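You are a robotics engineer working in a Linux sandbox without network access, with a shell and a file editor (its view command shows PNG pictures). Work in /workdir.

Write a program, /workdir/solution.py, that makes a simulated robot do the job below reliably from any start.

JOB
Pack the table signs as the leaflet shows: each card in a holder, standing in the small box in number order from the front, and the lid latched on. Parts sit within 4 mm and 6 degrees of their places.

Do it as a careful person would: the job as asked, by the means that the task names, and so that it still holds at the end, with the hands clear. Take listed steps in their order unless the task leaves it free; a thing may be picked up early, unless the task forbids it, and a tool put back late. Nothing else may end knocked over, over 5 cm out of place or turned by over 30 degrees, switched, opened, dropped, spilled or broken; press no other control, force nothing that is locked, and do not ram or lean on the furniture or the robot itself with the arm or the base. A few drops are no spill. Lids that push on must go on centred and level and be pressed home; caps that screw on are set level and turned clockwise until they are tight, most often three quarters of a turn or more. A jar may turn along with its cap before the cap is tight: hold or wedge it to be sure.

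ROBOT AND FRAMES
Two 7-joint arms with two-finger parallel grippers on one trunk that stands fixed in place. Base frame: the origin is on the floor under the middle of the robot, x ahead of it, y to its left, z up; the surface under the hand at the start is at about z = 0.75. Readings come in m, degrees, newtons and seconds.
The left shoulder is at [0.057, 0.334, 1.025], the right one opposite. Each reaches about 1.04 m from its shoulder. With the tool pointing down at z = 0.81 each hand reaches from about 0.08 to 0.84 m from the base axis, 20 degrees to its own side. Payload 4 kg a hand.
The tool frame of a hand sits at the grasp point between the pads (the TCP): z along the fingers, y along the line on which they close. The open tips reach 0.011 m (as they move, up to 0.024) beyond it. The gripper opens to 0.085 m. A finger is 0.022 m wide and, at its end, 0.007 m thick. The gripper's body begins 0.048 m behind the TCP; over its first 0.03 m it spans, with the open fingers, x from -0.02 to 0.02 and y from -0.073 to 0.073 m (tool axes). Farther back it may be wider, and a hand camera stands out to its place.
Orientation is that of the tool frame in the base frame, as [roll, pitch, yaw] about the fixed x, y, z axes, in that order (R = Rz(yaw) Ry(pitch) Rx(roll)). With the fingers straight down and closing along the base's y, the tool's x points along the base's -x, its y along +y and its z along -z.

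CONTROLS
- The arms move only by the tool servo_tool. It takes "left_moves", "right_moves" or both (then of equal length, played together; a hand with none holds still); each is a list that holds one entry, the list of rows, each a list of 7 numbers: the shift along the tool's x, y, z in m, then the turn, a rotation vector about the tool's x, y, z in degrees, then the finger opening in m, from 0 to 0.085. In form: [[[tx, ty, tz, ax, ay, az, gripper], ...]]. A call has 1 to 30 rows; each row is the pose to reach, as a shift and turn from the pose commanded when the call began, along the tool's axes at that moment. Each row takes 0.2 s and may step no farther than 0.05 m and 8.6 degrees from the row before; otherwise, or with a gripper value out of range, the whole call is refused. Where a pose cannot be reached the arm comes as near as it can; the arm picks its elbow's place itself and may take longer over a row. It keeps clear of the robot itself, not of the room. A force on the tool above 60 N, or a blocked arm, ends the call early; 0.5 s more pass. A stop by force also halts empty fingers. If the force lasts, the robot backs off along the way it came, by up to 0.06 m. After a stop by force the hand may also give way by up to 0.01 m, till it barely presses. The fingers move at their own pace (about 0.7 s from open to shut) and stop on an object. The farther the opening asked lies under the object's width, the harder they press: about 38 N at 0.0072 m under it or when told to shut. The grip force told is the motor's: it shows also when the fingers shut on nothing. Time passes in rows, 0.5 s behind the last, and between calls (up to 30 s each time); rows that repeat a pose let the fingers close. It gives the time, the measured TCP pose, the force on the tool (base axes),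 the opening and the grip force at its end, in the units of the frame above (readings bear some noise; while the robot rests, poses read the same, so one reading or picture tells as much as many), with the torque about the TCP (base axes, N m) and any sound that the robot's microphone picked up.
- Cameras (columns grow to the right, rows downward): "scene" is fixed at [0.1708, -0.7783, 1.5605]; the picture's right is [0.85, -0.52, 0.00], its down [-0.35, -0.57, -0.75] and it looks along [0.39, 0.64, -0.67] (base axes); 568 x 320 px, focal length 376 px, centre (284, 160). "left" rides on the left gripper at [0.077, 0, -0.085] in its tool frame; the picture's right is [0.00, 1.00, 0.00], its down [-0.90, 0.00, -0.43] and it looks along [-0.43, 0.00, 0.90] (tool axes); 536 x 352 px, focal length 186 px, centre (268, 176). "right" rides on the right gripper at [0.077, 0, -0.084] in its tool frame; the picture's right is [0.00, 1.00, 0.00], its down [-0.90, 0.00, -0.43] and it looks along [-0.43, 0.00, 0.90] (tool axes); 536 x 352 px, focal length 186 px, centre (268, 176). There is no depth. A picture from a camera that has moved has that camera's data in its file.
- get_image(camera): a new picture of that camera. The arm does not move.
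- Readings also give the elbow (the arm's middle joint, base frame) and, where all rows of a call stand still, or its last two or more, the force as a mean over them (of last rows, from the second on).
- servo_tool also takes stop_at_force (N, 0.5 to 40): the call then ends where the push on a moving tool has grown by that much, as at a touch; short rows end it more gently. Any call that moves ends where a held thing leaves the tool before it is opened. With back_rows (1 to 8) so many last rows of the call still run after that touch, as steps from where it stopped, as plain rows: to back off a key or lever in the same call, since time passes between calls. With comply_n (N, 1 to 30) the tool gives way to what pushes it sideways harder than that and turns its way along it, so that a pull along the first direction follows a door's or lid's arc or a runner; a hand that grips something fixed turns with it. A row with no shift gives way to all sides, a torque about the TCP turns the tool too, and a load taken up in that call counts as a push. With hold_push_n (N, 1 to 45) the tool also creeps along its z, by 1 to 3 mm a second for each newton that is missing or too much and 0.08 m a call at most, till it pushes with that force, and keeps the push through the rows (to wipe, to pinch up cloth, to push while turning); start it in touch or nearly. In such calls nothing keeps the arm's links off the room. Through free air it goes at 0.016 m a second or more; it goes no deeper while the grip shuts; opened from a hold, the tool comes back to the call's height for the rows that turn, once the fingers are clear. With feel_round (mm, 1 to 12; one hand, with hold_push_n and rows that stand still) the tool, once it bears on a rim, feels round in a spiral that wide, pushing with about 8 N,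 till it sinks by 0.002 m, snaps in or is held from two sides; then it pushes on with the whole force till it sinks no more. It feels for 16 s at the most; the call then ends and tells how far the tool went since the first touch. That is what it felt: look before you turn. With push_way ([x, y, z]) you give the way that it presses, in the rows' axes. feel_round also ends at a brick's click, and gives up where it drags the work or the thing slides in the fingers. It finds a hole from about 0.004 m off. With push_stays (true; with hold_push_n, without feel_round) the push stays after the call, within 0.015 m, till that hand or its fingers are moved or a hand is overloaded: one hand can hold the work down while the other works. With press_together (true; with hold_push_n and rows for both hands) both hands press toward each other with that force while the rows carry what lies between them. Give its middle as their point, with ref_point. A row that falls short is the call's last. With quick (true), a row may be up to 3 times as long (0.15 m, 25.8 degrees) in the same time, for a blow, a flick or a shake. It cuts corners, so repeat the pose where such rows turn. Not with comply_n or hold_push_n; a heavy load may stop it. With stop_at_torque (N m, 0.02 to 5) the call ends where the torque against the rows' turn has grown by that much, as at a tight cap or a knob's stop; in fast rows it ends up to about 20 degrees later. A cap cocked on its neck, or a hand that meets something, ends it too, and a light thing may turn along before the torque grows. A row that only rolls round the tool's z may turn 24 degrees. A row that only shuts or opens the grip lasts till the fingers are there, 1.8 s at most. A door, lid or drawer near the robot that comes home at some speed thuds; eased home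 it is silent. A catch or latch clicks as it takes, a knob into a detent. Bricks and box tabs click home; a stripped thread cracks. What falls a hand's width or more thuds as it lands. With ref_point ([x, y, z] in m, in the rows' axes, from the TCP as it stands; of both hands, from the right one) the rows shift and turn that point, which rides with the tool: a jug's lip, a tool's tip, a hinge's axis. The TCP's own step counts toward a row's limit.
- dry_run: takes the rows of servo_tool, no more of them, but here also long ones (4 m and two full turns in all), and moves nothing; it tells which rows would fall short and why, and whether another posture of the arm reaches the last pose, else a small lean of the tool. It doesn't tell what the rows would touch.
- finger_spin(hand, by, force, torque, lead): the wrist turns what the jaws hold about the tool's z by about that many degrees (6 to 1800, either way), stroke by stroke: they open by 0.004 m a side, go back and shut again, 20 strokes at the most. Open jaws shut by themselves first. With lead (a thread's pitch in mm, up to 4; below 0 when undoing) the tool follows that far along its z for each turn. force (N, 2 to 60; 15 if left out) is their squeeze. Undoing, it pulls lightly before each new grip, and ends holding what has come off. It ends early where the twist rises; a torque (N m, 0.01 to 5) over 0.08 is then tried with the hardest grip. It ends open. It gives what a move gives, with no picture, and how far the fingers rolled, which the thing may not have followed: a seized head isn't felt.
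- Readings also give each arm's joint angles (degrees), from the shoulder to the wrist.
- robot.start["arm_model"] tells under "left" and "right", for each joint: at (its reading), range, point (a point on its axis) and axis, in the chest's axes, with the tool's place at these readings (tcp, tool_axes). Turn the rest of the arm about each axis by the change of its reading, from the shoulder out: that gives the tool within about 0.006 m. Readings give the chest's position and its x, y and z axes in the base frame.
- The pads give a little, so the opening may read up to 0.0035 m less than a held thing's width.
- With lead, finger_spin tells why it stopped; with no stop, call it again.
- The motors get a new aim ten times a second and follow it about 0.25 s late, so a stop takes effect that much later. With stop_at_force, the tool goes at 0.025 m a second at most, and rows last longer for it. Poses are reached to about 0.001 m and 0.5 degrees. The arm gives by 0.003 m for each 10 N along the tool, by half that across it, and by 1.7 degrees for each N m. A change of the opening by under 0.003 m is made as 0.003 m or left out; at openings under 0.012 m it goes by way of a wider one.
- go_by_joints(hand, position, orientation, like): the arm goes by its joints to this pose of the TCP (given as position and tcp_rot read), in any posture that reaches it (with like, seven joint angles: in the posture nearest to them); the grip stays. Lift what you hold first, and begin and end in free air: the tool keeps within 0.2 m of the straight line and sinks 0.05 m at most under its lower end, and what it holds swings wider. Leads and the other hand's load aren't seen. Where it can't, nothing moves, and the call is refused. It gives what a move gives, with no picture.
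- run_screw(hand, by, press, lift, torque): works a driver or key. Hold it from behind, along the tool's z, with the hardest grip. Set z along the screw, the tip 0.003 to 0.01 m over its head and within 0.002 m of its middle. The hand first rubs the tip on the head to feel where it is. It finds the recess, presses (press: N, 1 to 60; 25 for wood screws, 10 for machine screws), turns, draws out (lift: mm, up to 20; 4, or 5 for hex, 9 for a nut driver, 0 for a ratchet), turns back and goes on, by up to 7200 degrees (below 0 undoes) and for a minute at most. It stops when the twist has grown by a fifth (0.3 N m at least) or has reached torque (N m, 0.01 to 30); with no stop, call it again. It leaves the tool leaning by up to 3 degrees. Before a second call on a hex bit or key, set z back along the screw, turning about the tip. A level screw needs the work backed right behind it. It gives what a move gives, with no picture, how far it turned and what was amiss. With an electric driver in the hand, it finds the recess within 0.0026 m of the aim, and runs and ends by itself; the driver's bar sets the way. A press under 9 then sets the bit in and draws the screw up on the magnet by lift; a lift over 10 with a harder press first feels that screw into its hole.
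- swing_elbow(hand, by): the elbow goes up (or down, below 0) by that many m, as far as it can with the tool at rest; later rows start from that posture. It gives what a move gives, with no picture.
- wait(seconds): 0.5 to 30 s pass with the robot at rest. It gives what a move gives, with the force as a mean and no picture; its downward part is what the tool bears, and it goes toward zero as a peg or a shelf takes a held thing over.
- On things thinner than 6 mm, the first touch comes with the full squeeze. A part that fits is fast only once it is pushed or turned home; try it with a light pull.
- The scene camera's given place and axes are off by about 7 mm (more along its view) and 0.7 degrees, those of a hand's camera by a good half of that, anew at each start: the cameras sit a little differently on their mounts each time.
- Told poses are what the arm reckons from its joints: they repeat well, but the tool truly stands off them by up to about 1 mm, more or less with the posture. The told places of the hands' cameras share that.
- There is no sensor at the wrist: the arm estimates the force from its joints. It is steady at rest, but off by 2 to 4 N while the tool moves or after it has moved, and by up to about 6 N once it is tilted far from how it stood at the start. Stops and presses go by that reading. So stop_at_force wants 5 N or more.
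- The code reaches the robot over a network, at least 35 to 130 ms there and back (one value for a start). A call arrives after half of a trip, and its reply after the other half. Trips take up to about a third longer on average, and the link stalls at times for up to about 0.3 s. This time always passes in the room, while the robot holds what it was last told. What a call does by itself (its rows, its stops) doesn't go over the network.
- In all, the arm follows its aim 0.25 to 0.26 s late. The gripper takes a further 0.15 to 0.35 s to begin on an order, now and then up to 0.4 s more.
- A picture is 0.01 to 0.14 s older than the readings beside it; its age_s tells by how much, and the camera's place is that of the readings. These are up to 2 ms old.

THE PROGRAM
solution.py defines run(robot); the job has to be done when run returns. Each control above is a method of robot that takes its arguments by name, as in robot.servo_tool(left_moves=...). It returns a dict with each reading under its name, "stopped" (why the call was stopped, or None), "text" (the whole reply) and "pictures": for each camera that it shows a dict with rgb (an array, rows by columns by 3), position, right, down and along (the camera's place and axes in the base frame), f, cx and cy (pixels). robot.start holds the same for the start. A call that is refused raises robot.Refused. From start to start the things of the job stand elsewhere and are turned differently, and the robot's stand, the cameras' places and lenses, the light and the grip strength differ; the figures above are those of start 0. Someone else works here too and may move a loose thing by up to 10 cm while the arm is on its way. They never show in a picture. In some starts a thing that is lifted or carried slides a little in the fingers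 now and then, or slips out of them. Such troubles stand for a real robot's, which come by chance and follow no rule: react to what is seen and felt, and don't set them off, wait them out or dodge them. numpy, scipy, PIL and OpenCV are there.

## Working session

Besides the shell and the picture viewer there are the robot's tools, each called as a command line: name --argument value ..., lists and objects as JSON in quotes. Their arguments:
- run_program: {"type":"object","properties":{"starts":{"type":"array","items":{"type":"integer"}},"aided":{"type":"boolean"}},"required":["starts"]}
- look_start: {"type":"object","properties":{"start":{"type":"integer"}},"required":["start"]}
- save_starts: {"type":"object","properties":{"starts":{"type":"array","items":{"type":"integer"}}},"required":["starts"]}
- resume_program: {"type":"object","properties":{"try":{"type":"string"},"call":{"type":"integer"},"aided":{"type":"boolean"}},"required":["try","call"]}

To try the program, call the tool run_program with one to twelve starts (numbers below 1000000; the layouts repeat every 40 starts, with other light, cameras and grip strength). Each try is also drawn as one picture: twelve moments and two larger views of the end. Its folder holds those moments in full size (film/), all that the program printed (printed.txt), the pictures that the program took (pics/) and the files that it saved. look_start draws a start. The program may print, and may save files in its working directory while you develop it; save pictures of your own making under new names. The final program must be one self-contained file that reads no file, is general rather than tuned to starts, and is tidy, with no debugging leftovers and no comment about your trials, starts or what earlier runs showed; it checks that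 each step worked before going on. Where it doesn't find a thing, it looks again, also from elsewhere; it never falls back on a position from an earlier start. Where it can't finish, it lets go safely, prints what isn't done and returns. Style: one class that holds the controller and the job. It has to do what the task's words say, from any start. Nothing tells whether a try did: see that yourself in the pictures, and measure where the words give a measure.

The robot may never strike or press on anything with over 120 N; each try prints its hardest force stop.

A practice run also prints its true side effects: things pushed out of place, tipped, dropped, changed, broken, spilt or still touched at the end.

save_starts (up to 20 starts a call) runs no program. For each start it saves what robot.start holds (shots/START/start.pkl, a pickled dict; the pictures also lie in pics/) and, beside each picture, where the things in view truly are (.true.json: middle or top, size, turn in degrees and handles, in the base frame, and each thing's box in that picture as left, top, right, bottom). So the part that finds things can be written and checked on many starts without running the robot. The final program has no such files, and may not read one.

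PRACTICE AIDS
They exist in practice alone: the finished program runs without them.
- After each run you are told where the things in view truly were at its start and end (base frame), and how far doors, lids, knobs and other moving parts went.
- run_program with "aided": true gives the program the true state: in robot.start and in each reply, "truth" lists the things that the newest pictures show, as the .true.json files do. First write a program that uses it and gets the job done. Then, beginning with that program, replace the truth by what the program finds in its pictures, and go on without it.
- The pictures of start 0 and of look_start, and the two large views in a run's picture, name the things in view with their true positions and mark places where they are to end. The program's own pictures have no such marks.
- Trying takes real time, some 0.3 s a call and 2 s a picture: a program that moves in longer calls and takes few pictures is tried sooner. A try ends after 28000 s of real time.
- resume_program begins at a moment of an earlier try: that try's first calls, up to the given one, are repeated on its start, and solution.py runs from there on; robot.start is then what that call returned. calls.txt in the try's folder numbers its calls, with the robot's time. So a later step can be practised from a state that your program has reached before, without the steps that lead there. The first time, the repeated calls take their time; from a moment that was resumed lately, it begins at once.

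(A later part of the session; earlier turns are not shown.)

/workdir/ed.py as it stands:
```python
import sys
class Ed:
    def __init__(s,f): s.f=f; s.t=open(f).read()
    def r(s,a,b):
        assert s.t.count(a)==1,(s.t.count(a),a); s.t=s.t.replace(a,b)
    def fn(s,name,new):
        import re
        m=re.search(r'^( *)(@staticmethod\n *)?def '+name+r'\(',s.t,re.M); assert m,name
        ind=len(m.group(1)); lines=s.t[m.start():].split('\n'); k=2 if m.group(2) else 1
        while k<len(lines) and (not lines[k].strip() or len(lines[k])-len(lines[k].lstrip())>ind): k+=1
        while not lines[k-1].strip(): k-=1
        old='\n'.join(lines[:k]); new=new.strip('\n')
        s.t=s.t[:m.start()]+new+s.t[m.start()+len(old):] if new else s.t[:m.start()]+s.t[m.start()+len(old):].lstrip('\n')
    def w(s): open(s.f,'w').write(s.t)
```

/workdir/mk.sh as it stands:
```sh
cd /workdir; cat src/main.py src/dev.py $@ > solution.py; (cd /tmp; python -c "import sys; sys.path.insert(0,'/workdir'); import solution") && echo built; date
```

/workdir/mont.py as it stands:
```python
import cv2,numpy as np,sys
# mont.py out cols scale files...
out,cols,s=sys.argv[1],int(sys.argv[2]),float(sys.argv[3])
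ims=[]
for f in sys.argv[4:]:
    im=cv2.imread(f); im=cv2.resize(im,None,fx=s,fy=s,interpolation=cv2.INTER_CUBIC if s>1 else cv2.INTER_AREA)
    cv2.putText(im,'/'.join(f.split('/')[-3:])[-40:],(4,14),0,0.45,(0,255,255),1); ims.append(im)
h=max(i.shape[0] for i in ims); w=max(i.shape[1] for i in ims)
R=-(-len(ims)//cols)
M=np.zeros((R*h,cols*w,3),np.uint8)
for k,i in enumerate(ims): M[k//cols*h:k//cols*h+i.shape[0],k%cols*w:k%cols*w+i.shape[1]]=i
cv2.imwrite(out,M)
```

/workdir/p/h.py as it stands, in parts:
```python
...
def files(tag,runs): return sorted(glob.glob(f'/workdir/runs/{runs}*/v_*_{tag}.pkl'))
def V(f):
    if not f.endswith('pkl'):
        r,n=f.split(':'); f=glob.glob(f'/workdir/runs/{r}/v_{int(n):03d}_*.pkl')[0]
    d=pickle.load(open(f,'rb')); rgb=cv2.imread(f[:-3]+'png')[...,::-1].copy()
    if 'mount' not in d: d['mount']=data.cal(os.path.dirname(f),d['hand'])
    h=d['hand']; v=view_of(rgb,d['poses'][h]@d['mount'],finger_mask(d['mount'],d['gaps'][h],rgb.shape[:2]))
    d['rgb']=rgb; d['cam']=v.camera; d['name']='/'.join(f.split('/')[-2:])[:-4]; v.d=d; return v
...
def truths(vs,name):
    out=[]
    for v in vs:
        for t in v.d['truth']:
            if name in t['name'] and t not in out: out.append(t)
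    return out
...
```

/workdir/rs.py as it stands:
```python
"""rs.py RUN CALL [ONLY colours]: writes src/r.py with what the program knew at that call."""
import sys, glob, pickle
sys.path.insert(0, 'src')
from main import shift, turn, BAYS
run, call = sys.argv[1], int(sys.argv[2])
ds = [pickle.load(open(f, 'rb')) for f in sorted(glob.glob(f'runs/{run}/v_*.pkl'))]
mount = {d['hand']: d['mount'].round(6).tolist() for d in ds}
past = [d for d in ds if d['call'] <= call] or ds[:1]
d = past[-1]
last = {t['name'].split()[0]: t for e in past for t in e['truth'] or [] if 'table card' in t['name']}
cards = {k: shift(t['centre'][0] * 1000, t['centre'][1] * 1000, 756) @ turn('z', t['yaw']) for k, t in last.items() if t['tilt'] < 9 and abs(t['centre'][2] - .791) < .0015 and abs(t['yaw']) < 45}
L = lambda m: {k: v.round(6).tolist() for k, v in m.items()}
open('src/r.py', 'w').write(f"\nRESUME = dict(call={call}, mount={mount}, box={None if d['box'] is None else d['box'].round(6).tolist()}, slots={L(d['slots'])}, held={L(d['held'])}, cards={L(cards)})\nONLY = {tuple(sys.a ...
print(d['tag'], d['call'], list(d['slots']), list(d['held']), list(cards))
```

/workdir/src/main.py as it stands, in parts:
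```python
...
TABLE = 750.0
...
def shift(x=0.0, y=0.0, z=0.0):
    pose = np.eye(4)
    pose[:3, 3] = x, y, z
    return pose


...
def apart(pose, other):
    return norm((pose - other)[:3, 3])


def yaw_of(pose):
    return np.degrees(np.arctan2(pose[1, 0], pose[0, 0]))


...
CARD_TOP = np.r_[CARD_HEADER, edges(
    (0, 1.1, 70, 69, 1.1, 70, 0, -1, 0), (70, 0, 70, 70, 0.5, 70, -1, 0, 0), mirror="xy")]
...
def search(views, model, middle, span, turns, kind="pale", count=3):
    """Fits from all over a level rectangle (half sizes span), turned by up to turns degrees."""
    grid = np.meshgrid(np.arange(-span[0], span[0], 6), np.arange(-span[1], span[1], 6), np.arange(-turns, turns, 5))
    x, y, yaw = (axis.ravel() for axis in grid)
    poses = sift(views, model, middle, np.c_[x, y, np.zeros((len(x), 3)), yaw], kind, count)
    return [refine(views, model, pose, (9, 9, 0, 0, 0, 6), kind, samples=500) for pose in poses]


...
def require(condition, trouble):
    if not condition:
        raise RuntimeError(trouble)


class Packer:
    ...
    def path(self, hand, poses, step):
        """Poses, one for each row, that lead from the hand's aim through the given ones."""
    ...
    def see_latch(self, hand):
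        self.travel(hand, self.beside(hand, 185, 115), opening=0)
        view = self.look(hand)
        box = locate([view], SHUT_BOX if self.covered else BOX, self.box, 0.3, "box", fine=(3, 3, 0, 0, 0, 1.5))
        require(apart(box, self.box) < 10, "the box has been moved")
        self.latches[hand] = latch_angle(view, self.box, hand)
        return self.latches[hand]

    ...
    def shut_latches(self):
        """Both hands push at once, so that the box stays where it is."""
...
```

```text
start 136: the program ran to its end; ended at 601 s after 321 calls; force stops 0; side effects: none; picture: runs/074_start136/film.png
truly, at the start (base frame, m): small clear box middle [0.682, -0.271, 0.797], turned -93.0 degrees; lid with the black handle middle [0.68, -0.542, 0.769], turned -178.0 degrees; acrylic sign holder middle [0.541, 0.022, 0.781], turned -92.0 degrees; red table card middle [0.697, 0.173, 0.791], turned -21.0 degrees; acrylic sign holder middle [0.627, -0.025, 0.781], turned 74.0 degrees; yellow table card middle [0.676, 0.117, 0.791], turned -21.0 degrees; acrylic sign holder middle [0.716, -0.043, 0.781], turned -100.0 degrees; green table card middle [0.707, 0.201, 0.791], turned -21.0 degrees; acrylic sign holder middle [0.892, -0.027, 0.781], turned -106.0 degrees; blue table card middle [0.685, 0.141, 0.791], turned -21.0 degrees; left latch of the small box middle [0.689, -0.158, 0.81], turned to 158.0 degrees (shut 0.0, open 158.0); marker pack middle [0.615, 0.285, 0.759], turned -3.0 degrees; card rack middle [0.691, 0.157, 0.76], turned -21.0 degrees; right latch of the small box middle [0.675, -0.384, 0.81], turned to 158.0 degrees (shut 0.0, open 158.0)
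truly, at the end (base frame, m): small clear box middle [0.684, -0.271, 0.797], turned -94.0 degrees; lid with the black handle middle [0.682, -0.272, 0.85], turned -94.0 degrees; acrylic sign holder middle [0.663, -0.269, 0.785], turned -95.0 degrees; red table card middle [0.622, -0.267, 0.793], turned -94.0 degrees; acrylic sign holder middle [0.744, -0.274, 0.785], turned 86.0 degrees; yellow table card middle [0.663, -0.269, 0.793], turned -95.0 degrees; acrylic sign holder middle [0.622, -0.267, 0.785], turned -94.0 degrees; green table card middle [0.703, -0.271, 0.793], turned -94.0 degrees; acrylic sign holder middle [0.703, -0.271, 0.785], turned -94.0 degrees; blue table card middle [0.744, -0.274, 0.793], turned -94.0 degrees; brown kit box left front ear middle [0.567, 0.441, 0.751], turned to -0.0 degrees (shut 90.0, open 0.0); brown kit box left side middle [0.567, 0.563, 0.751], turned to 0.0 degrees (shut 90.0, open 0.0); right latch of the small box middle [0.676, -0.378, 0.84], turned to -0.0 degrees (shut 0.0, open 158.0); brown kit box left back ear middle [0.567, 0.686, 0.751], turned to 0.0 degrees (shut 90.0, open 0.0); brown kit box front wall middle [0.69, 0.44, 0.751], turned to -0.0 degrees (shut 90.0, open 0.0); brown kit box middle [0.69, 0.563, 0.751], turned 0.0 degrees
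truly, parts that move: left latch of the small box turns from 0 (shut) to 158 (open) degrees: 158 at the start, -0 to 158 on the way, -0 at the end; right latch of the small box turns from 0 (shut) to 158 (open) degrees: 158 at the start, -0 to 158 on the way, -0 at the end; brown kit box left front ear turns from 90 (shut) to 0 (open) degrees: -0 at the start, -0 to -0 on the way, -0 at the end; brown kit box inner wall turns from 90 (shut) to 0 (open) degrees: -0 at the start, -0 to -0 on the way, -0 at the end; brown kit box wall top turns from 90 (shut) to 0 (open) degrees: -0 at the start, -0 to -0 on the way, -0 at the end; brown kit box front wall turns from 90 (shut) to 0 (open) degrees: -0 at the start, -0 to -0 on the way, -0 at the end; brown kit box left side turns from 90 (shut) to 0 (open) degrees: 0 at the start, 0 to 0 on the way, 0 at the end; brown kit box left back ear turns from 90 (shut) to 0 (open) degrees: 0 at the start, 0 to 0 on the way, 0 at the end
  (call 8, picture 0)
The signs are packed and the lid is latched.
t 600.6 calls 321 pictures 81

start 137: the program ran to its end; ended at 478 s after 276 calls; force stops 0; side effects: none; picture: runs/074_start137/film.png
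truly, at the start (base frame, m): small clear box middle [0.573, -0.167, 0.797], turned -75.0 degrees; lid with the black handle middle [0.595, -0.46, 0.769], turned -84.0 degrees; acrylic sign holder middle [0.477, 0.143, 0.781], turned -84.0 degrees; red table card middle [0.686, 0.276, 0.791], turned -10.0 degrees; acrylic sign holder middle [0.541, 0.088, 0.781], turned -90.0 degrees; yellow table card middle [0.676, 0.217, 0.791], turned -10.0 degrees; acrylic sign holder middle [0.611, 0.076, 0.781], turned -91.0 degrees; green table card middle [0.691, 0.305, 0.791], turned -10.0 degrees; acrylic sign holder middle [0.694, 0.073, 0.781], turned -109.0 degrees; blue table card middle [0.68, 0.243, 0.791], turned -10.0 degrees; right latch of the small box middle [0.602, -0.276, 0.81], turned to 158.0 degrees (shut 0.0, open 158.0); left latch of the small box middle [0.543, -0.057, 0.81], turned to 158.0 degrees (shut 0.0, open 158.0); marker pack middle [0.515, 0.385, 0.759], turned -3.0 degrees; card rack middle [0.683, 0.259, 0.76], turned -10.0 degrees; table sign leaflet middle [0.806, -0.298, 0.895], turned -91.0 degrees; red timer middle [0.665, 0.385, 0.759], turned -95.0 degrees
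truly, at the end (base frame, m): small clear box middle [0.574, -0.168, 0.797], turned -75.0 degrees; lid with the black handle middle [0.575, -0.169, 0.85], turned -75.0 degrees; acrylic sign holder middle [0.554, -0.173, 0.785], turned -75.0 degrees; red table card middle [0.514, -0.184, 0.793], turned -76.0 degrees; acrylic sign holder middle [0.634, -0.153, 0.785], turned -76.0 degrees; yellow table card middle [0.554, -0.173, 0.793], turned -76.0 degrees; acrylic sign holder middle [0.515, -0.184, 0.785], turned -76.0 degrees; green table card middle [0.593, -0.163, 0.793], turned -75.0 degrees; acrylic sign holder middle [0.593, -0.163, 0.785], turned -75.0 degrees; blue table card middle [0.633, -0.153, 0.793], turned -76.0 degrees; brown kit box left front ear middle [0.467, 0.541, 0.751], turned to -0.0 degrees (shut 90.0, open 0.0); marker pack middle [0.515, 0.385, 0.759], turned -3.0 degrees; brown kit box inner wall middle [0.59, 0.481, 0.751], turned to -0.0 degrees (shut 90.0, open 0.0); brown kit box wall top middle [0.59, 0.51, 0.751], turned to -0.0 degrees (shut 90.0, open 0.0); brown kit box front wall middle [0.59, 0.54, 0.751], turned to -0.0 degrees (shut 90.0, open 0.0); brown kit box left side middle [0.467, 0.663, 0.751], turned to 0.0 degrees (shut 90.0, open 0.0)
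truly, parts that move: right latch of the small box turns from 0 (shut) to 158 (open) degrees: 158 at the start, -0 to 158 on the way, -0 at the end; left latch of the small box turns from 0 (shut) to 158 (open) degrees: 158 at the start, -0 to 158 on the way, -0 at the end; brown kit box inner wall turns from 90 (shut) to 0 (open) degrees: -0 at the start, -0 to -0 on the way, -0 at the end; brown kit box wall top turns from 90 (shut) to 0 (open) degrees: -0 at the start, -0 to -0 on the way, -0 at the end; brown kit box left front ear turns from 90 (shut) to 0 (open) degrees: -0 at the start, -0 to -0 on the way, -0 at the end; brown kit box front wall turns from 90 (shut) to 0 (open) degrees: -0 at the start, -0 to -0 on the way, -0 at the end; brown kit box left side turns from 90 (shut) to 0 (open) degrees: 0 at the start, 0 to 0 on the way, 0 at the end; brown kit box right front ear turns from 90 (shut) to 0 (open) degrees: -0 at the start, -0 to -0 on the way, -0 at the end
  (call 8, picture 0)
The signs are packed and the lid is latched.
t 478.2 calls 276 pictures 76

start 138: the program ran to its end; ended at 540 s after 313 calls; force stops 1, the hardest at 60 N; side effects: none; picture: runs/074_start138/film.png
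truly, at the start (base frame, m): small clear box middle [0.609, -0.097, 0.797], turned -105.0 degrees; lid with the black handle middle [0.619, -0.389, 0.769], turned 112.0 degrees; acrylic sign holder middle [0.516, 0.153, 0.781], turned -76.0 degrees; red table card middle [0.754, 0.319, 0.791], turned -11.0 degrees; acrylic sign holder middle [0.601, 0.153, 0.781], turned -86.0 degrees; yellow table card middle [0.743, 0.26, 0.791], turned -11.0 degrees; acrylic sign holder middle [0.677, 0.129, 0.781], turned -95.0 degrees; green table card middle [0.759, 0.349, 0.791], turned -11.0 degrees; acrylic sign holder middle [0.808, 0.084, 0.781], turned -70.0 degrees; blue table card middle [0.748, 0.286, 0.791], turned -11.0 degrees; marker pack middle [0.565, 0.435, 0.759], turned -3.0 degrees; right latch of the small box middle [0.58, -0.207, 0.81], turned to 158.0 degrees (shut 0.0, open 158.0); left latch of the small box middle [0.639, 0.012, 0.81], turned to 158.0 degrees (shut 0.0, open 158.0); red timer middle [0.715, 0.435, 0.759], turned -95.0 degrees; card rack middle [0.751, 0.303, 0.76], turned -11.0 degrees; brown kit box inner wall middle [0.64, 0.531, 0.751], turned to -0.0 degrees (shut 90.0, open 0.0)
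truly, at the end (base frame, m): small clear box middle [0.611, -0.098, 0.797], turned -105.0 degrees; lid with the black handle middle [0.611, -0.099, 0.85], turned 75.0 degrees; acrylic sign holder middle [0.591, -0.093, 0.785], turned -105.0 degrees; red table card middle [0.551, -0.082, 0.793], turned -105.0 degrees; acrylic sign holder middle [0.67, -0.114, 0.785], turned -106.0 degrees; yellow table card middle [0.59, -0.094, 0.793], turned -105.0 degrees; acrylic sign holder middle [0.551, -0.082, 0.785], turned -105.0 degrees; green table card middle [0.63, -0.104, 0.793], turned -105.0 degrees; acrylic sign holder middle [0.63, -0.104, 0.785], turned -105.0 degrees; blue table card middle [0.669, -0.115, 0.793], turned -106.0 degrees; right latch of the small box middle [0.583, -0.201, 0.84], turned to -0.0 degrees (shut 0.0, open 158.0); brown kit box middle [0.64, 0.713, 0.751], turned 0.0 degrees
truly, parts that move: right latch of the small box turns from 0 (shut) to 158 (open) degrees: 158 at the start, -0 to 158 on the way, -0 at the end; left latch of the small box turns from 0 (shut) to 158 (open) degrees: 158 at the start, -0 to 158 on the way, -0 at the end; brown kit box inner wall turns from 90 (shut) to 0 (open) degrees: -0 at the start, -0 to -0 on the way, -0 at the end; brown kit box left front ear turns from 90 (shut) to 0 (open) degrees: -0 at the start, -0 to -0 on the way, -0 at the end; brown kit box wall top turns from 90 (shut) to 0 (open) degrees: -0 at the start, -0 to -0 on the way, -0 at the end; brown kit box front wall turns from 90 (shut) to 0 (open) degrees: -0 at the start, -0 to -0 on the way, -0 at the end; brown kit box left side turns from 90 (shut) to 0 (open) degrees: 0 at the start, 0 to 0 on the way, 0 at the end; brown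 kit box right front ear turns from 90 (shut) to 0 (open) degrees: -0 at the start, -0 to -0 on the way, -0 at the end
  (call 9, picture 0)
  (call 101, picture 25)
The signs are packed and the lid is latched.
t 540.2 calls 313 pictures 86

start 139: the program ran to its end; ended at 664 s after 342 calls; force stops 0; side effects: none; picture: runs/074_start139/film.png
truly, at the start (base frame, m): small clear box middle [0.698, -0.028, 0.797], turned -90.0 degrees; lid with the black handle middle [0.7, -0.315, 0.769], turned 11.0 degrees; acrylic sign holder middle [0.605, 0.18, 0.781], turned 77.0 degrees; red table card middle [0.646, 0.377, 0.791], turned 15.0 degrees; acrylic sign holder middle [0.687, 0.199, 0.781], turned -97.0 degrees; yellow table card middle [0.662, 0.319, 0.791], turned 15.0 degrees; acrylic sign holder middle [0.775, 0.23, 0.781], turned -97.0 degrees; green table card middle [0.638, 0.406, 0.791], turned 15.0 degrees; acrylic sign holder middle [0.953, 0.12, 0.781], turned -66.0 degrees; blue table card middle [0.655, 0.345, 0.791], turned 15.0 degrees; right latch of the small box middle [0.699, -0.142, 0.81], turned to 158.0 degrees (shut 0.0, open 158.0); left latch of the small box middle [0.697, 0.085, 0.81], turned to 158.0 degrees (shut 0.0, open 158.0)
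truly, at the end (base frame, m): small clear box middle [0.702, -0.03, 0.797], turned -88.0 degrees; lid with the black handle middle [0.701, -0.03, 0.85], turned 91.0 degrees; acrylic sign holder middle [0.682, -0.029, 0.785], turned 92.0 degrees; red table card middle [0.641, -0.031, 0.793], turned -89.0 degrees; acrylic sign holder middle [0.763, -0.027, 0.785], turned -88.0 degrees; yellow table card middle [0.682, -0.03, 0.793], turned -88.0 degrees; acrylic sign holder middle [0.641, -0.031, 0.785], turned -88.0 degrees; green table card middle [0.723, -0.028, 0.793], turned -88.0 degrees; acrylic sign holder middle [0.723, -0.028, 0.785], turned -88.0 degrees; blue table card middle [0.763, -0.027, 0.793], turned -88.0 degrees; marker pack middle [0.665, 0.485, 0.759], turned -3.0 degrees; card rack middle [0.65, 0.367, 0.76], turned 14.0 degrees
truly, parts that move: right latch of the small box turns from 0 (shut) to 158 (open) degrees: 158 at the start, -0 to 158 on the way, 0 at the end; left latch of the small box turns from 0 (shut) to 158 (open) degrees: 158 at the start, -0 to 158 on the way, 0 at the end; brown kit box left front ear turns from 90 (shut) to 0 (open) degrees: -0 at the start, -0 to -0 on the way, -0 at the end; brown kit box inner wall turns from 90 (shut) to 0 (open) degrees: -0 at the start, -0 to -0 on the way, -0 at the end; brown kit box wall top turns from 90 (shut) to 0 (open) degrees: -0 at the start, -0 to -0 on the way, -0 at the end; brown kit box left side turns from 90 (shut) to 0 (open) degrees: 0 at the start, 0 to 0 on the way, 0 at the end; brown kit box front wall turns from 90 (shut) to 0 (open) degrees: -0 at the start, -0 to -0 on the way, -0 at the end
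  (call 8, picture 0)
Trouble: the holder has been moved.
  (call 47, picture 13)
  (call 61, picture 19)
  (call 132, picture 37)
The signs are packed and the lid is latched.
t 664.1 calls 342 pictures 98

start 140: the program ran to its end; ended at 615 s after 319 calls; force stops 0; side effects: none; picture: runs/074_start140/film.png
truly, at the start (base frame, m): small clear box middle [0.668, -0.178, 0.797], turned -89.0 degrees; lid with the black handle middle [0.654, -0.496, 0.769], turned -128.0 degrees; acrylic sign holder middle [0.551, 0.102, 0.781], turned 115.0 degrees; red table card middle [0.746, 0.229, 0.791], turned -7.0 degrees; acrylic sign holder middle [0.646, 0.052, 0.781], turned -95.0 degrees; yellow table card middle [0.738, 0.17, 0.791], turned -7.0 degrees; acrylic sign holder middle [0.721, 0.033, 0.781], turned -98.0 degrees; green table card middle [0.75, 0.259, 0.791], turned -7.0 degrees; acrylic sign holder middle [0.916, -0.062, 0.781], turned -86.0 degrees; blue table card middle [0.742, 0.196, 0.791], turned -7.0 degrees; right latch of the small box middle [0.669, -0.291, 0.81], turned to 158.0 degrees (shut 0.0, open 158.0); left latch of the small box middle [0.666, -0.064, 0.81], turned to 158.0 degrees (shut 0.0, open 158.0); brown kit box left side middle [0.567, 0.613, 0.751], turned to 0.0 degrees (shut 90.0, open 0.0); brown kit box left front ear middle [0.567, 0.491, 0.751], turned to -0.0 degrees (shut 90.0, open 0.0)
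truly, at the end (base frame, m): small clear box middle [0.667, -0.181, 0.797], turned -90.0 degrees; lid with the black handle middle [0.666, -0.18, 0.85], turned -89.0 degrees; acrylic sign holder middle [0.646, -0.179, 0.785], turned 90.0 degrees; red table card middle [0.606, -0.179, 0.793], turned -90.0 degrees; acrylic sign holder middle [0.728, -0.18, 0.785], turned -90.0 degrees; yellow table card middle [0.646, -0.18, 0.793], turned -90.0 degrees; acrylic sign holder middle [0.606, -0.179, 0.785], turned -90.0 degrees; green table card middle [0.687, -0.179, 0.793], turned -90.0 degrees; acrylic sign holder middle [0.687, -0.18, 0.785], turned -90.0 degrees; blue table card middle [0.727, -0.179, 0.793], turned -90.0 degrees; brown kit box left front ear middle [0.567, 0.491, 0.751], turned to -0.0 degrees (shut 90.0, open 0.0); brown kit box left side middle [0.567, 0.613, 0.751], turned to 0.0 degrees (shut 90.0, open 0.0); marker pack middle [0.615, 0.335, 0.759], turned -3.0 degrees; right latch of the small box middle [0.667, -0.288, 0.84], turned to 0.0 degrees (shut 0.0, open 158.0); brown kit box front wall middle [0.69, 0.49, 0.751], turned to -0.0 degrees (shut 90.0, open 0.0); brown kit box wall top middle [0.69, 0.46, 0.751], turned to -0.0 degrees (shut 90.0, open 0.0)
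truly, parts that move: right latch of the small box turns from 0 (shut) to 158 (open) degrees: 158 at the start, -0 to 158 on the way, 0 at the end; left latch of the small box turns from 0 (shut) to 158 (open) degrees: 158 at the start, -0 to 158 on the way, 0 at the end; brown kit box left side turns from 90 (shut) to 0 (open) degrees: 0 at the start, 0 to 0 on the way, 0 at the end; brown kit box left front ear turns from 90 (shut) to 0 (open) degrees: -0 at the start, -0 to -0 on the way, -0 at the end; brown kit box left back ear turns from 90 (shut) to 0 (open) degrees: 0 at the start, 0 to 0 on the way, 0 at the end; brown kit box front wall turns from 90 (shut) to 0 (open) degrees: -0 at the start, -0 to -0 on the way, -0 at the end; brown kit box inner wall turns from 90 (shut) to 0 (open) degrees: -0 at the start, -0 to -0 on the way, -0 at the end; brown kit box wall top turns from 90 (shut) to 0 (open) degrees: -0 at the start, -0 to -0 on the way, -0 at the end
  (call 8, picture 0)
Trouble: the holder is not where it was seen.
  (call 83, picture 22)
  (call 97, picture 28)
The signs are packed and the lid is latched.
t 615.1 calls 319 pictures 90

start 141: the program ran to its end; ended at 938 s after 448 calls; force stops 0; side effects: none; picture: runs/074_start141/film.png
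truly, at the start (base frame, m): small clear box middle [0.66, -0.203, 0.797], turned -97.0 degrees; lid with the black handle middle [0.651, -0.478, 0.769], turned -9.0 degrees; acrylic sign holder middle [0.546, 0.025, 0.781], turned -86.0 degrees; red table card middle [0.756, 0.229, 0.791], turned -22.0 degrees; acrylic sign holder middle [0.622, 0.032, 0.781], turned 99.0 degrees; yellow table card middle [0.734, 0.174, 0.791], turned -22.0 degrees; acrylic sign holder middle [0.713, 0.032, 0.781], turned -100.0 degrees; green table card middle [0.767, 0.257, 0.791], turned -22.0 degrees; acrylic sign holder middle [0.833, 0.032, 0.781], turned -70.0 degrees; blue table card middle [0.743, 0.198, 0.791], turned -22.0 degrees; right latch of the small box middle [0.646, -0.316, 0.81], turned to 158.0 degrees (shut 0.0, open 158.0); marker pack middle [0.615, 0.335, 0.759], turned -3.0 degrees; left latch of the small box middle [0.674, -0.09, 0.81], turned to 158.0 degrees (shut 0.0, open 158.0); card rack middle [0.75, 0.214, 0.76], turned -22.0 degrees; brown kit box left front ear middle [0.567, 0.491, 0.751], turned to -0.0 degrees (shut 90.0, open 0.0); red timer middle [0.765, 0.335, 0.759], turned -95.0 degrees
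truly, at the end (base frame, m): small clear box middle [0.656, -0.205, 0.797], turned -98.0 degrees; lid with the black handle middle [0.656, -0.204, 0.85], turned 82.0 degrees; acrylic sign holder middle [0.636, -0.201, 0.785], turned -98.0 degrees; red table card middle [0.595, -0.197, 0.793], turned -98.0 degrees; acrylic sign holder middle [0.716, -0.212, 0.785], turned 82.0 degrees; yellow table card middle [0.636, -0.202, 0.793], turned -97.0 degrees; acrylic sign holder middle [0.596, -0.196, 0.785], turned -98.0 degrees; green table card middle [0.675, -0.206, 0.793], turned -98.0 degrees; acrylic sign holder middle [0.676, -0.206, 0.785], turned -98.0 degrees; blue table card middle [0.716, -0.212, 0.793], turned -98.0 degrees; brown kit box left front ear middle [0.567, 0.491, 0.751], turned to -0.0 degrees (shut 90.0, open 0.0); brown kit box left side middle [0.567, 0.613, 0.751], turned to 0.0 degrees (shut 90.0, open 0.0); right latch of the small box middle [0.642, -0.312, 0.84], turned to 0.0 degrees (shut 0.0, open 158.0); marker pack middle [0.615, 0.335, 0.759], turned -3.0 degrees; brown kit box front wall middle [0.69, 0.49, 0.751], turned to -0.0 degrees (shut 90.0, open 0.0); brown kit box wall top middle [0.69, 0.46, 0.751], turned to -0.0 degrees (shut 90.0, open 0.0)
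truly, parts that move: right latch of the small box turns from 0 (shut) to 158 (open) degrees: 158 at the start, -0 to 158 on the way, 0 at the end; left latch of the small box turns from 0 (shut) to 158 (open) degrees: 158 at the start, -0 to 158 on the way, -0 at the end; brown kit box left front ear turns from 90 (shut) to 0 (open) degrees: -0 at the start, -0 to -0 on the way, -0 at the end; brown kit box inner wall turns from 90 (shut) to 0 (open) degrees: -0 at the start, -0 to -0 on the way, -0 at the end; brown kit box wall top turns from 90 (shut) to 0 (open) degrees: -0 at the start, -0 to -0 on the way, -0 at the end; brown kit box front wall turns from 90 (shut) to 0 (open) degrees: -0 at the start, -0 to -0 on the way, -0 at the end; brown kit box left side turns from 90 (shut) to 0 (open) degrees: 0 at the start, 0 to 0 on the way, 0 at the end
  (call 8, picture 0)
  rescue [-139.5  212.6   32.1] [ 5.5  0.2 93.2] left [552.   25.2 818.9  -5.5  -0.2 -86.8] call 65 picture 18
  (call 83, picture 21)
  (call 136, picture 36)
Trouble: the left hand lost what it held.
  (call 178, picture 49)
  askew 0.45 [44, 459, 49] 34 true [([46, 460, 47], 32)] call 192 picture 55
  rescue [ 43.7 457.   45.3] [-34.5   0.2 -22. ] left [684.7 269.4 796.  -28.2 -51.1  10.7] call 192 picture 55
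Trouble: the yellow card is not where it was seen.
  (call 237, picture 64)
  askew 0.56 [55, 407, 41] 5 true [([55, 406, 41], 6)] call 251 picture 70
  rescue [ 55.4 406.3  37. ] [-5.5  0.4 -4.1] left [711.  198.3 828.6   4.5   0.4  -4.1] call 251 picture 70
The signs are packed and the lid is latched.
t 937.8 calls 448 pictures 116
```

```bash
cd /workdir/runs; for r in 074_start125 074_start128 074_start133 074_start135 073_start122; do echo == $r; grep "take_card" $r/log.txt | cut -c1-150; done; echo; grep -h "push\|shut_latches" 074_start125/log.txt 074_start138/log.txt 074_start137/log.txt | cut -c1-150
```

```text
== 074_start125
 35 take_card     CARD_TOP  red    q 0.63 step [-0. -0.  0.  0.  0. -0.] err [0.4 2.2 0. ] yaw 0.5 tilt 3
 36 take_card     CARD_TOP  red    q 0.72 step [ 0.3  0.5  0.   0.   0.  -0. ] err [0.6 2.7 0. ] yaw 0.5 tilt 3
 42 take_card     CARD_TOP  yellow q 0.48 step [-0. -0.  0.  0.  0.  0.] err [0.9 1.1 0. ] yaw 0.3 tilt 0
 43 take_card     CARD_TOP  yellow q 0.57 step [-0.2 -0.6  0.   0.   0.  -0.2] err [0.7 0.5 0. ] yaw 0.1 tilt 0
 49 take_card     CARD_TOP  green  q 0.69 step [ 0.  -0.1  0.   0.   0.   0. ] err [0.3 0.2 0. ] yaw 0.2 tilt 0
 50 take_card     CARD_TOP  green  q 0.68 step [0.4 0.4 0.  0.  0.  0. ] err [0.7 0.7 0. ] yaw 0.2 tilt 0
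 56 take_card     CARD_TOP  blue   q 0.59 step [0.  0.1 0.  0.  0.  0. ] err [0.7 3.8 0. ] yaw 0.2 tilt 6
 63 take_card     CARD_TOP  blue   q 0.74 step [0.  0.  0.  0.  0.  0.1] err [0.5 4.  0. ] yaw 0.3 tilt 6
 64 take_card     CARD_TOP  blue   q 0.77 step [ 0.1  0.1  0.   0.   0.  -0.2] err [0.5 4.1 0. ] yaw 0.1 tilt 6
== 074_start128
 57 take_card     CARD_TOP  red    q 0.70 step [0.1 0.  0.  0.  0.  0. ] err [-0.2  2.8  0. ] yaw -0.1 tilt 3
 58 take_card     CARD_TOP  red    q 0.72 step [-0.  -0.3  0.   0.   0.   0.1] err [-0.3  2.5  0. ] yaw 0.0 tilt 3
 64 take_card     CARD_TOP  yellow q 0.47 step [ 0. -0.  0.  0.  0.  0.] err [-0.2  0.4  0. ] yaw -0.2 tilt 0
 65 take_card     CARD_TOP  yellow q 0.58 step [-0.3  0.6  0.   0.   0.  -0.1] err [-0.5  1.1  0. ] yaw -0.3 tilt 0
 71 take_card     CARD_TOP  green  q 0.64 step [0. 0. 0. 0. 0. 0.] err [0.1 0.5 0. ] yaw -0.3 tilt 0
 72 take_card     CARD_TOP  green  q 0.80 step [-0.8  0.2  0.   0.   0.   0.2] err [-0.7  0.7  0. ] yaw -0.1 tilt 0
 78 take_card     CARD_TOP  blue   q 0.59 step [-0.  0.  0.  0.  0. -0.] err [-0.6  3.9  0. ] yaw -0.2 tilt 6
== 074_start133
 35 take_card     CARD_TOP  red    q 0.55 step [-0.  -0.   0.   0.   0.   0.1] err [-0.5  2.3  0. ] yaw 0.3 tilt 3
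 36 take_card     CARD_TOP  red    q 0.63 step [-0.3  0.3  0.   0.   0.  -0.1] err [-0.7  2.5  0. ] yaw 0.2 tilt 3
 42 take_card     CARD_TOP  yellow q 0.42 step [-0.1 -0.   0.   0.   0.   0. ] err [0.3 1.1 0. ] yaw -0.1 tilt 0
 43 take_card     CARD_TOP  yellow q 0.46 step [ 0.6 -1.1  0.   0.   0.   0.2] err [ 0.9 -0.   0. ] yaw 0.2 tilt 0
 49 take_card     CARD_TOP  green  q 0.57 step [0. 0. 0. 0. 0. 0.] err [0.7 0.5 0. ] yaw -0.4 tilt 0
 50 take_card     CARD_TOP  green  q 0.63 step [ 0.2 -0.5  0.   0.   0.   0.2] err [ 0.9 -0.   0. ] yaw -0.2 tilt 0
 57 take_card     CARD_TOP  blue   q 0.59 step [ 0.  0.  0.  0.  0. -0.] err [-0.3  3.5  0. ] yaw -0.2 tilt 6
== 074_start135
 38 take_card     CARD_TOP  red    q 0.54 step [ 0. -0.  0.  0.  0. -0.] err [-0.2  2.5  0. ] yaw 0.1 tilt 3
 39 take_card     CARD_TOP  red    q 0.56 step [-0.2 -0.2  0.   0.   0.  -0. ] err [-0.4  2.3  0. ] yaw 0.1 tilt 3
 45 take_card     CARD_TOP  yellow q 0.42 step [-0.   0.1  0.   0.   0.  -0. ] err [0.1 0.4 0. ] yaw -0.0 tilt 0
 46 take_card     CARD_TOP  yellow q 0.51 step [-0.5 -0.1  0.   0.   0.  -0.2] err [-0.3  0.3  0. ] yaw -0.2 tilt 0
 52 take_card     CARD_TOP  green  q 0.55 step [-0.  0.  0.  0.  0.  0.] err [-0.5  0.1  0. ] yaw -0.0 tilt 0
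 53 take_card     CARD_TOP  green  q 0.51 step [ 0.6 -0.4  0.   0.   0.  -0.1] err [ 0.1 -0.3  0. ] yaw -0.1 tilt 0
 59 take_card     CARD_TOP  blue   q 0.57 step [-0.  0.  0.  0.  0.  0.] err [0.4 3.4 0. ] yaw 0.1 tilt 6
 66 take_card     CARD_TOP  blue   q 0.70 step [-0.  0.  0.  0.  0. -0.] err [-0.3  4.   0. ] yaw 0.1 tilt 6
 67 take_card     CARD_TOP  blue   q 0.70 step [ 0.3 -0.   0.   0.   0.   0.1] err [0. 4. 0.] yaw 0.2 tilt 6
== 073_start122
 35 take_card     CARD_TOP  red    q 0.68 step [ 0.  0.  0.  0.  0. -0.] err [-0.4  3.1  0. ] yaw 0.4 tilt 3
 36 take_card     CARD_TOP  red    q 0.77 step [ 0.2  0.   0.   0.   0.  -0. ] err [-0.2  3.1  0. ] yaw 0.3 tilt 3
 42 take_card     CARD_TOP  yellow q 0.48 step [-0.  0.  0.  0.  0. -0.] err [ 0.2 -0.4  0. ] yaw 0.3 tilt 0
 43 take_card     CARD_TOP  yellow q 0.56 step [ 0.   0.7  0.   0.   0.  -0.2] err [0.2 0.3 0. ] yaw 0.2 tilt 0
 49 take_card     CARD_TOP  green  q 0.69 step [-0.   0.2  0.   0.   0.  -0.2] err [-0.9  0.8  0. ] yaw 0.2 tilt 0
 50 take_card     CARD_TOP  green  q 0.80 step [0.1 0.  0.  0.  0.  0.1] err [-0.8  0.8  0. ] yaw 0.3 tilt 0
 56 take_card     CARD_TOP  blue   q 0.59 step [0. 0. 0. 0. 0. 0.] err [-0.6  4.3  0. ] yaw 0.4 tilt 6

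    push 413 [ -2.2   9.   -1.5 115.6  92.9] [  -2.3  -10.5    1.2 -113.    93.6]
    push 414 [ -1.4  11.8  -1.4 115.5  92.3] [  -3.1  -12.3    1.2 -112.6   93.7]
    call 415 t 756.4 shut_latches ['heard: click'] 
    push 415 [ -1.9  14.   -1.6 114.3  93.1] [  -1.9  -14.4    2.4 -111.9   93.7]
    push 416 [ -3.1  15.6   0.4 114.4  92.6] [  -3.   -15.9    2.6 -111.7   93.8]
    push 417 [ -3.1  18.2  -0.1 114.2  92.6] [  -3.8  -19.5    3.  -111.7   93.8]
    push 418 [ -2.8  21.3   0.7 113.9  92.5] [  -3.9  -22.5    3.5 -111.5   93.8]
    call 419 t 760.7 shut_latches ['heard: click'] stopped in row 2 (left hand): the force on the tool passed its limit a
    push 291 [ -2.    7.7   1.1 113.9  93.9] [  -3.1  -10.1    0.3 -113.6   93.1]
    push 292 [ -2.9  10.    1.8 113.8  93.8] [  -3.7  -12.8    1.1 -113.3   93.2]
    call 293 t 506.5 shut_latches ['heard: click'] 
    push 293 [ -2.7  11.    1.1 113.8  93.6] [  -3.   -11.4    1.7 -111.1   93.6]
    push 294 [ -3.2  13.1   1.9 113.6  93.6] [  -4.4  -15.5    2.9 -111.    93.6]
    push 295 [ -3.4  15.3   2.2 113.4  93.6] [  -3.9  -17.     2.7 -111.1   93.6]
    push 296 [ -4.6  17.5   2.7 113.6  93.7] [  -3.8  -20.7    2.7 -110.8   93.7]
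    call 297 t 510.7 shut_latches ['heard: click'] stopped in row 2 (left hand): the force on the tool passed its limit a
    push 256 [ -1.5  12.1  -1.1 114.2  93. ] [  -3.6   -8.2    2.6 -114.4   94.5]
    push 257 [ -2.2  15.6  -0.2 113.8  93.1] [  -4.3  -10.5    2.5 -114.1   94.6]
    call 258 t 446.5 shut_latches ['heard: click'] 
    push 258 [ -1.8  15.   -0.3 112.9  92.8] [  -3.6  -11.6    1.8 -112.8   94.7]
    push 259 [ -2.6  18.7   0.5 112.2  93. ] [  -5.2  -14.5    3.7 -113.3   94.6]
    call 260 t 448.6 shut_latches ['heard: click'] 
    push 260 [ -0.9  18.3   0.4 110.   93.7] [  -4.5  -16.1    3.2 -113.7   94.7]
```

```bash
cd /workdir; cat src/x12.py | head -30; python rs.py 074_start138 282; sed -n 280,300p runs/074_start138/joints.txt | cut -c1-40
```

```text
class X(Dev):
    """Drops the lid once, somewhere on its way."""
    dropped = False
    def steps(self): return list(super().steps())[8:]
    def missing(self): return 0
    def play(self, paths, pressing=False, **options):
        hand = "right"
        if hand in self.held and hand in paths and not self.dropped and not options and not pressing:
            if not hasattr(self, "left"): self.left = np.random.default_rng(int(self.box[0, 3] / 7)).uniform(130, 470)
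            rows = paths[hand]
            for k, (a, b) in enumerate(zip([self.aim[hand]] + rows, rows)):
                self.left -= apart(a, b)
                if self.left < 0:
                    self.dropped = True
                    super().play({hand: rows[:k + 1]})
                    at = self.carried(hand)
                    self.release(hand, 24, 2)
                    self.headroom = 45
                    self.travel(hand, shift(at[0, 3] - 40, at[1, 3], 1040) @ tool(30, 20))
                    self.look(hand)
                    rel = lambda p: (inv(self.box) @ p)[:3].round().tolist()
                    print("DROP", rel(at[:, 3]), "call", self.calls, "picture", self.count, [(rel(np.r_[np.multiply(t["centre"], 1000), 1]), t["tilt"], round(t["yaw"])) for t in self.state["truth"] if "lid with" in t["name"]])
                    raise RuntimeError("dropped")
        return super().play(paths, pressing, **options)
    def find_lid(self):
        lid = super().find_lid()
        print("  lid", (inv(self.box) @ lid @ (0, 0, 19, 1))[:3], round(np.degrees(np.arccos(min(1, lid[2, 2])))), round(yaw_of(lid)), round(match(self.overview, LID, lid), 2), "call", self.calls, "picture", self.count)
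        return lid
ATTEMPTS = 4
lid_seated 281 ['blue', 'red', 'yellow', 'green'] [] []
280 lid_seated [-59  16 -38  99   2  62 
281 lid_seated
282 see_latch [-59  16 -38  99   2  62  
283 see_latch
284 see_latch [-18  74 -55  51   3  74  
285 see_latch
286 shut_latches [-15  78 -55  56   5  6
287 shut_latches [-14  75 -56  56   4  6
288 shut_latches [-14  75 -56  56   4  6
289 shut_latches [-14  75 -56  56   4  6
290 shut_latches [-14  75 -56  57   4  6
291 shut_latches [-13  75 -56  56   4  6
292 shut_latches [-13  75 -56  57   4  6
293 shut_latches [-13  74 -56  57   4  6
294 shut_latches [-13  74 -56  57   4  6
295 shut_latches [-13  74 -56  57   4  6
296 shut_latches [-13  74 -56  57   4  6
297 shut_latches [-13  74 -55  57   4  6
298 shut_latches [-16  75 -56  54   4  6
299 park [-16  70 -56  53   2  72  91] [
300 park [-57  16 -35  99   1  62  53] [
```

```bash
cd /workdir/p; python - <<'E'
from h import *
from s8 import surveyviews
for run,k in (('074_start125',56),('074_start128',78),('074_start133',57),('074_start135',59),('073_start122',56)):
    fs=[f for f in files('survey',run) if int(os.path.basename(f)[2:5])<k]
    print(run)
    for i in range(0,len(fs),4):
        vs=[V(f) for f in fs[i:i+4]]
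        t=truths(vs,'blue table')[0]
        fits=search(vs,CARD_TOP,shift(620,260,TABLE+6),(270,220),50,'blue')
        print('  ',vs[0].d['name'],t['centre'],t['yaw'],[(p[:2,3].round(1).tolist(),round(yaw_of(p)),round(float(q),2)) for p,q in fits])
    print('   now',truths([V(f'{run}:{k}')],'blue table')[0]['centre'])
E
```

```text
074_start125
   074_start125/v_001_survey [0.644, 0.335, 0.791] 9.0 [([643.6, 331.9], 10, 0.41), ([628.9, 329.6], 10, 0.26), ([683.1, 338.6], 10, 0.2)]
   074_start125/v_009_survey [0.644, 0.335, 0.791] 9.0 [([643.5, 332.2], 9, 0.49), ([628.8, 329.8], 9, 0.32), ([677.2, 337.8], 9, 0.28)]
   now [0.642, 0.343, 0.791]
074_start128
   074_start128/v_001_survey [0.585, 0.181, 0.791] 9.0 [([584.8, 179.7], 10, 0.48), ([599.2, 182.1], 10, 0.3), ([544.4, 172.8], 9, 0.24)]
   074_start128/v_012_survey [0.585, 0.181, 0.791] 9.0 [([584.8, 179.9], 9, 0.55), ([599.2, 182.3], 10, 0.34), ([550.7, 174.2], 9, 0.31)]
   074_start128/v_025_survey [0.585, 0.181, 0.791] 9.0 [([584.4, 179.6], 10, 0.49), ([599.2, 182.2], 10, 0.31), ([545.7, 173.0], 9, 0.25)]
   074_start128/v_046_survey [0.584, 0.181, 0.791] 9.0 [([584.8, 179.9], 9, 0.55), ([599.2, 182.2], 9, 0.33), ([550.7, 174.7], 8, 0.31)]
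   now [0.583, 0.19, 0.791]
074_start133
   074_start133/v_001_survey [0.679, 0.182, 0.791] -5.0 [([676.2, 179.2], -5, 0.49), ([689.0, 178.2], -5, 0.33), ([639.9, 182.3], -5, 0.27)]
   074_start133/v_019_survey [0.679, 0.182, 0.791] -5.0 [([677.1, 179.4], -5, 0.59), ([695.0, 178.1], -4, 0.34), ([640.9, 182.4], -5, 0.3)]
   now [0.679, 0.191, 0.791]
074_start135
   074_start135/v_001_survey [0.56, 0.308, 0.791] -4.0 [([560.8, 307.4], -4, 0.37), ([575.2, 306.3], -3, 0.24), ([599.0, 304.8], -3, 0.18)]
   074_start135/v_017_survey [0.56, 0.308, 0.791] -4.0 [([560.1, 306.8], -4, 0.4), ([593.8, 304.5], -3, 0.2), ([580.4, 405.8], -1, 0.19)]
   now [0.561, 0.318, 0.791]
073_start122
   073_start122/v_001_survey [0.514, 0.282, 0.791] 5.0 [([513.4, 279.9], 5, 0.51), ([526.9, 280.8], 6, 0.3), ([557.1, 284.0], 6, 0.24)]
   073_start122/v_019_survey [0.514, 0.282, 0.791] 5.0 [([513.1, 280.4], 5, 0.55), ([557.1, 284.6], 4, 0.24), ([496.5, 279.1], 5, 0.28)]
   now [0.513, 0.291, 0.791]
```

```bash
cd /workdir; cat > /tmp/e1.py <<'E'
import sys; sys.path.insert(0,'/workdir')
from ed import Ed
e=Ed('/workdir/src/main.py')
e.r('require(apart(card, guess) < 14, f"the {colour} card has been moved")','require(apart(card, guess) < 22, f"the {colour} card has been moved")')
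e.r('''                    del self.held[hand]
                    self.headroom = 45
''','''                    del self.held[hand]
                    self.opening[hand], self.headroom = 14, 45
''')
e.w()
E
python /tmp/e1.py; cat > src/x13.py <<'E'
class X(Dev):
    def steps(self): return list(super().steps())[11:]
    def missing(self): return 0
    def run(self):
        self.overview = [0]; self.covered = True
        self.latches = {h: self.see_latch(h) for h in ("right", "left")}
        self.shut_latches()
    def note(self, reply):
        if reply.get("stopped") or "click" in reply["text"]: print(reply["text"][:900])
        return super().note(reply)
E
python rs.py 074_start138 281; sh mk.sh src/r.py src/x13.py
```

```text
lid_seated 281 ['blue', 'red', 'yellow', 'green'] [] []
built
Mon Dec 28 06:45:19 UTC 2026
```

resume_program --try "074_start138" --call 281 --aided true

```text
start 138: the program ran to its end; ended at 510 s after 14 calls; force stops 0; side effects: sign lid is still touched; picture: runs/075_start138/film.png
truly, at the start (base frame, m): small clear box middle [0.609, -0.097, 0.797], turned -105.0 degrees; lid with the black handle middle [0.619, -0.389, 0.769], turned 112.0 degrees; acrylic sign holder middle [0.516, 0.153, 0.781], turned -76.0 degrees; red table card middle [0.754, 0.319, 0.791], turned -11.0 degrees; acrylic sign holder middle [0.601, 0.153, 0.781], turned -86.0 degrees; yellow table card middle [0.743, 0.26, 0.791], turned -11.0 degrees; acrylic sign holder middle [0.677, 0.129, 0.781], turned -95.0 degrees; green table card middle [0.759, 0.349, 0.791], turned -11.0 degrees; acrylic sign holder middle [0.808, 0.084, 0.781], turned -70.0 degrees; blue table card middle [0.748, 0.286, 0.791], turned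 -11.0 degrees; marker pack middle [0.565, 0.435, 0.759], turned -3.0 degrees; right latch of the small box middle [0.58, -0.207, 0.81], turned to 158.0 degrees (shut 0.0, open 158.0); left latch of the small box middle [0.639, 0.012, 0.81], turned to 158.0 degrees (shut 0.0, open 158.0); red timer middle [0.715, 0.435, 0.759], turned -95.0 degrees; card rack middle [0.751, 0.303, 0.76], turned -11.0 degrees; brown kit box inner wall middle [0.64, 0.531, 0.751], turned to -0.0 degrees (shut 90.0, open 0.0)
truly, at the end (base frame, m): small clear box middle [0.609, -0.097, 0.797], turned -105.0 degrees; lid with the black handle middle [0.568, -0.236, 0.924], turned -134.0 degrees; acrylic sign holder middle [0.59, -0.092, 0.785], turned -105.0 degrees; red table card middle [0.551, -0.08, 0.793], turned -105.0 degrees; acrylic sign holder middle [0.669, -0.114, 0.785], turned -106.0 degrees; yellow table card middle [0.59, -0.093, 0.793], turned -105.0 degrees; acrylic sign holder middle [0.55, -0.081, 0.785], turned -105.0 degrees; green table card middle [0.629, -0.101, 0.793], turned -105.0 degrees; acrylic sign holder middle [0.629, -0.101, 0.785], turned -105.0 degrees; blue table card middle [0.669, -0.114, 0.793], turned -106.0 degrees; left latch of the small box middle [0.638, 0.007, 0.84], turned to -0.0 degrees (shut 0.0, open 158.0); right latch of the small box middle [0.581, -0.2, 0.84], turned to -0.0 degrees (shut 0.0, open 158.0); table sign leaflet middle [0.858, -0.266, 0.895], turned -90.0 degrees; card rack middle [0.753, 0.309, 0.76], turned -11.0 degrees; red timer middle [0.715, 0.435, 0.759], turned -95.0 degrees; marker pack middle [0.565, 0.435, 0.759], turned -3.0 degrees
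truly, parts that move: right latch of the small box turns from 0 (shut) to 158 (open) degrees: 158 at the start, -0 to 158 on the way, -0 at the end; left latch of the small box turns from 0 (shut) to 158 (open) degrees: 158 at the start, -0 to 158 on the way, -0 at the end; brown kit box inner wall turns from 90 (shut) to 0 (open) degrees: -0 at the start, -0 to -0 on the way, -0 at the end; brown kit box left front ear turns from 90 (shut) to 0 (open) degrees: -0 at the start, -0 to -0 on the way, -0 at the end; brown kit box wall top turns from 90 (shut) to 0 (open) degrees: -0 at the start, -0 to -0 on the way, -0 at the end; brown kit box front wall turns from 90 (shut) to 0 (open) degrees: -0 at the start, -0 to -0 on the way, -0 at the end; brown kit box left side turns from 90 (shut) to 0 (open) degrees: 0 at the start, 0 to 0 on the way, 0 at the end; brown kit box right front ear turns from 90 (shut) to 0 (open) degrees: -0 at the start, -0 to -0 on the way, -0 at the end
time_s: 507.6
left_position: [0.6462, 0.0362, 0.8504]
left_tcp_rot: [-179.9, -49.3, -104.1]
left_force: [3.3, 13.1, 1.0]
left_wrist_torque: [0.53, 0.07, -0.1]
left_finger_gap: 0.0
left_grip_force: 30.7
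left_joint angles: [-13.2, 74.6, -55.7, 56.1, 3.9, 64.5, 92.0]
left_elbow: [0.4521, 0.43, 1.1419]
right_position: [0.5769, -0.2281, 0.8506]
right_tcp_rot: [179.8, -49.9, 75.2]
right_force: [-5.7, -10.7, 0.5]
right_wrist_torque: [0.05, -0.47, -0.51]
right_finger_gap: 0.0
right_grip_force: 31.1
right_joint angles: [-52.6, 72.3, -70.6, 99.9, 25.8, 34.1, 66.9]
right_elbow: [0.295, -0.653, 1.158]
left joints allow a turn about the tool's z of: [100.0, -300.0]
right joints allow a turn about the tool's z of: [320.0, -140.0]
chest position: [-0.0001, 0.0001, 1.0247]
chest axes: [[1.0, 0.0, 0.0], [0.0, 1.0, 0.0], [0.0, 0.0, 1.0]]
heard: click, click
t 510.2 calls 295 pictures 2
```

```bash
cd /workdir; cat runs/075_start138/log.txt; cat runs/075_start138/joints.txt | cut -c1-100; sed -n 268,284p runs/074_start138/joints.txt | cut -c1-30; tail -18 runs/075_start138/calls.txt;  sed -n 276,283p runs/074_start138/calls.txt; python mont.py v/a.png 2 1 runs/075_start138/v_00*.png
```

```text
  1 see_latch     SHUT_BOX  pale   q 0.61 step [-0.1  0.   0.   0.   0.   0. ] err [-0.9 -2.7 -0.2] yaw 0.6 tilt 0
  1 latch right 64 true [65.9]
  2 see_latch     SHUT_BOX  pale   q 0.74 step [ 0.1 -0.1  0.   0.   0.  -0. ] err [ 1.  -3.7 -0.2] yaw -0.1 tilt 0
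  2 latch left 64 true [64.2]
    push 291 [ -0.7   8.3  -0.1 115.   92.6] [  -2.7   -7.3    0.2 -112.3   93.5]
    push 292 [ -1.7  11.4   0.  115.2  92.8] [  -3.8  -11.7    1.1 -111.8   93.2]
    push 293 [ -1.8  13.6   0.  115.   92.7] [  -4.6  -15.9    2.3 -111.5   93.2]
    call 294 t 507.6 shut_latches ['heard: click, click'] 
    push 294 [ -0.1  13.5   1.  113.9  93.3] [  -2.8  -11.8    0.5 -108.5   93.8]
282 see_latch [-59  16 -38  99   2  62  52] [-62  73 -75  98  25  45  72]
283 see_latch
284 see_latch [-18  74 -55  50   3  74  96] [-62  73 -75  98  25  45  72]
285 see_latch
286 shut_latches [-14  79 -55  55   5  64  96] [-55  77 -69 100  28  34  70]
287 shut_latches [-14  75 -56  56   4  65  93] [-54  73 -71 100  26  35  68]
288 shut_latches [-13  75 -56  56   4  66  93] [-53  73 -71 100  26  35  68]
289 shut_latches [-13  75 -56  56   4  65  92] [-53  73 -71 100  26  35  67]
290 shut_latches [-13  75 -56  56   4  65  92] [-53  73 -71 100  26  34  67]
291 shut_latches [-13  75 -56  56   4  65  92] [-53  72 -71 100  26  35  67]
292 shut_latches [-13  75 -56  56   4  65  92] [-53  72 -71 100  26  35  67]
293 shut_latches [-13  75 -56  56   4  65  92] [-53  72 -71 100  26  34  67]
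294 shut_latches [-13  75 -56  56   4  64  92] [-53  72 -71 100  26  34  67]
295 shut_latches [-15  75 -56  54   4  68  94] [-57  73 -72 100  26  38  70]
268 approach [-59  16 -38  99 
269 grasp [-59  16 -38  99   2
270 take_lid [-59  16 -38  99 
271 take_lid [-59  16 -38  99 
272 put_lid_on [-59  16 -38  9
273 put_lid_on
274 put_lid_on [-59  16 -38  9
275 set_down [-59  16 -38  99 
276 release [-59  16 -38  99  
277 release [-59  16 -38  99  
278 lid_seated [-59  16 -38  9
279 lid_seated
280 lid_seated [-59  16 -38  9
281 lid_seated
282 see_latch [-59  16 -38  99
283 see_latch
284 see_latch [-18  74 -55  51
278 485.4 s servo_tool
279 485.5 s get_image
280 486.7 s servo_tool
281 486.8 s get_image
282 489.0 s servo_tool
283 489.1 s get_image
284 494.7 s servo_tool
285 494.8 s get_image
286 496.5 s servo_tool
287 500.5 s servo_tool
288 501.5 s servo_tool
289 502.5 s servo_tool
290 503.5 s servo_tool
291 504.6 s servo_tool
292 505.6 s servo_tool
293 506.6 s servo_tool
294 507.6 s servo_tool
295 510.2 s servo_tool
276 482.4 s servo_tool
277 483.6 s servo_tool
278 485.4 s servo_tool
279 485.5 s get_image
280 486.7 s servo_tool
281 486.8 s get_image
282 489.2 s servo_tool
283 489.3 s get_image
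```

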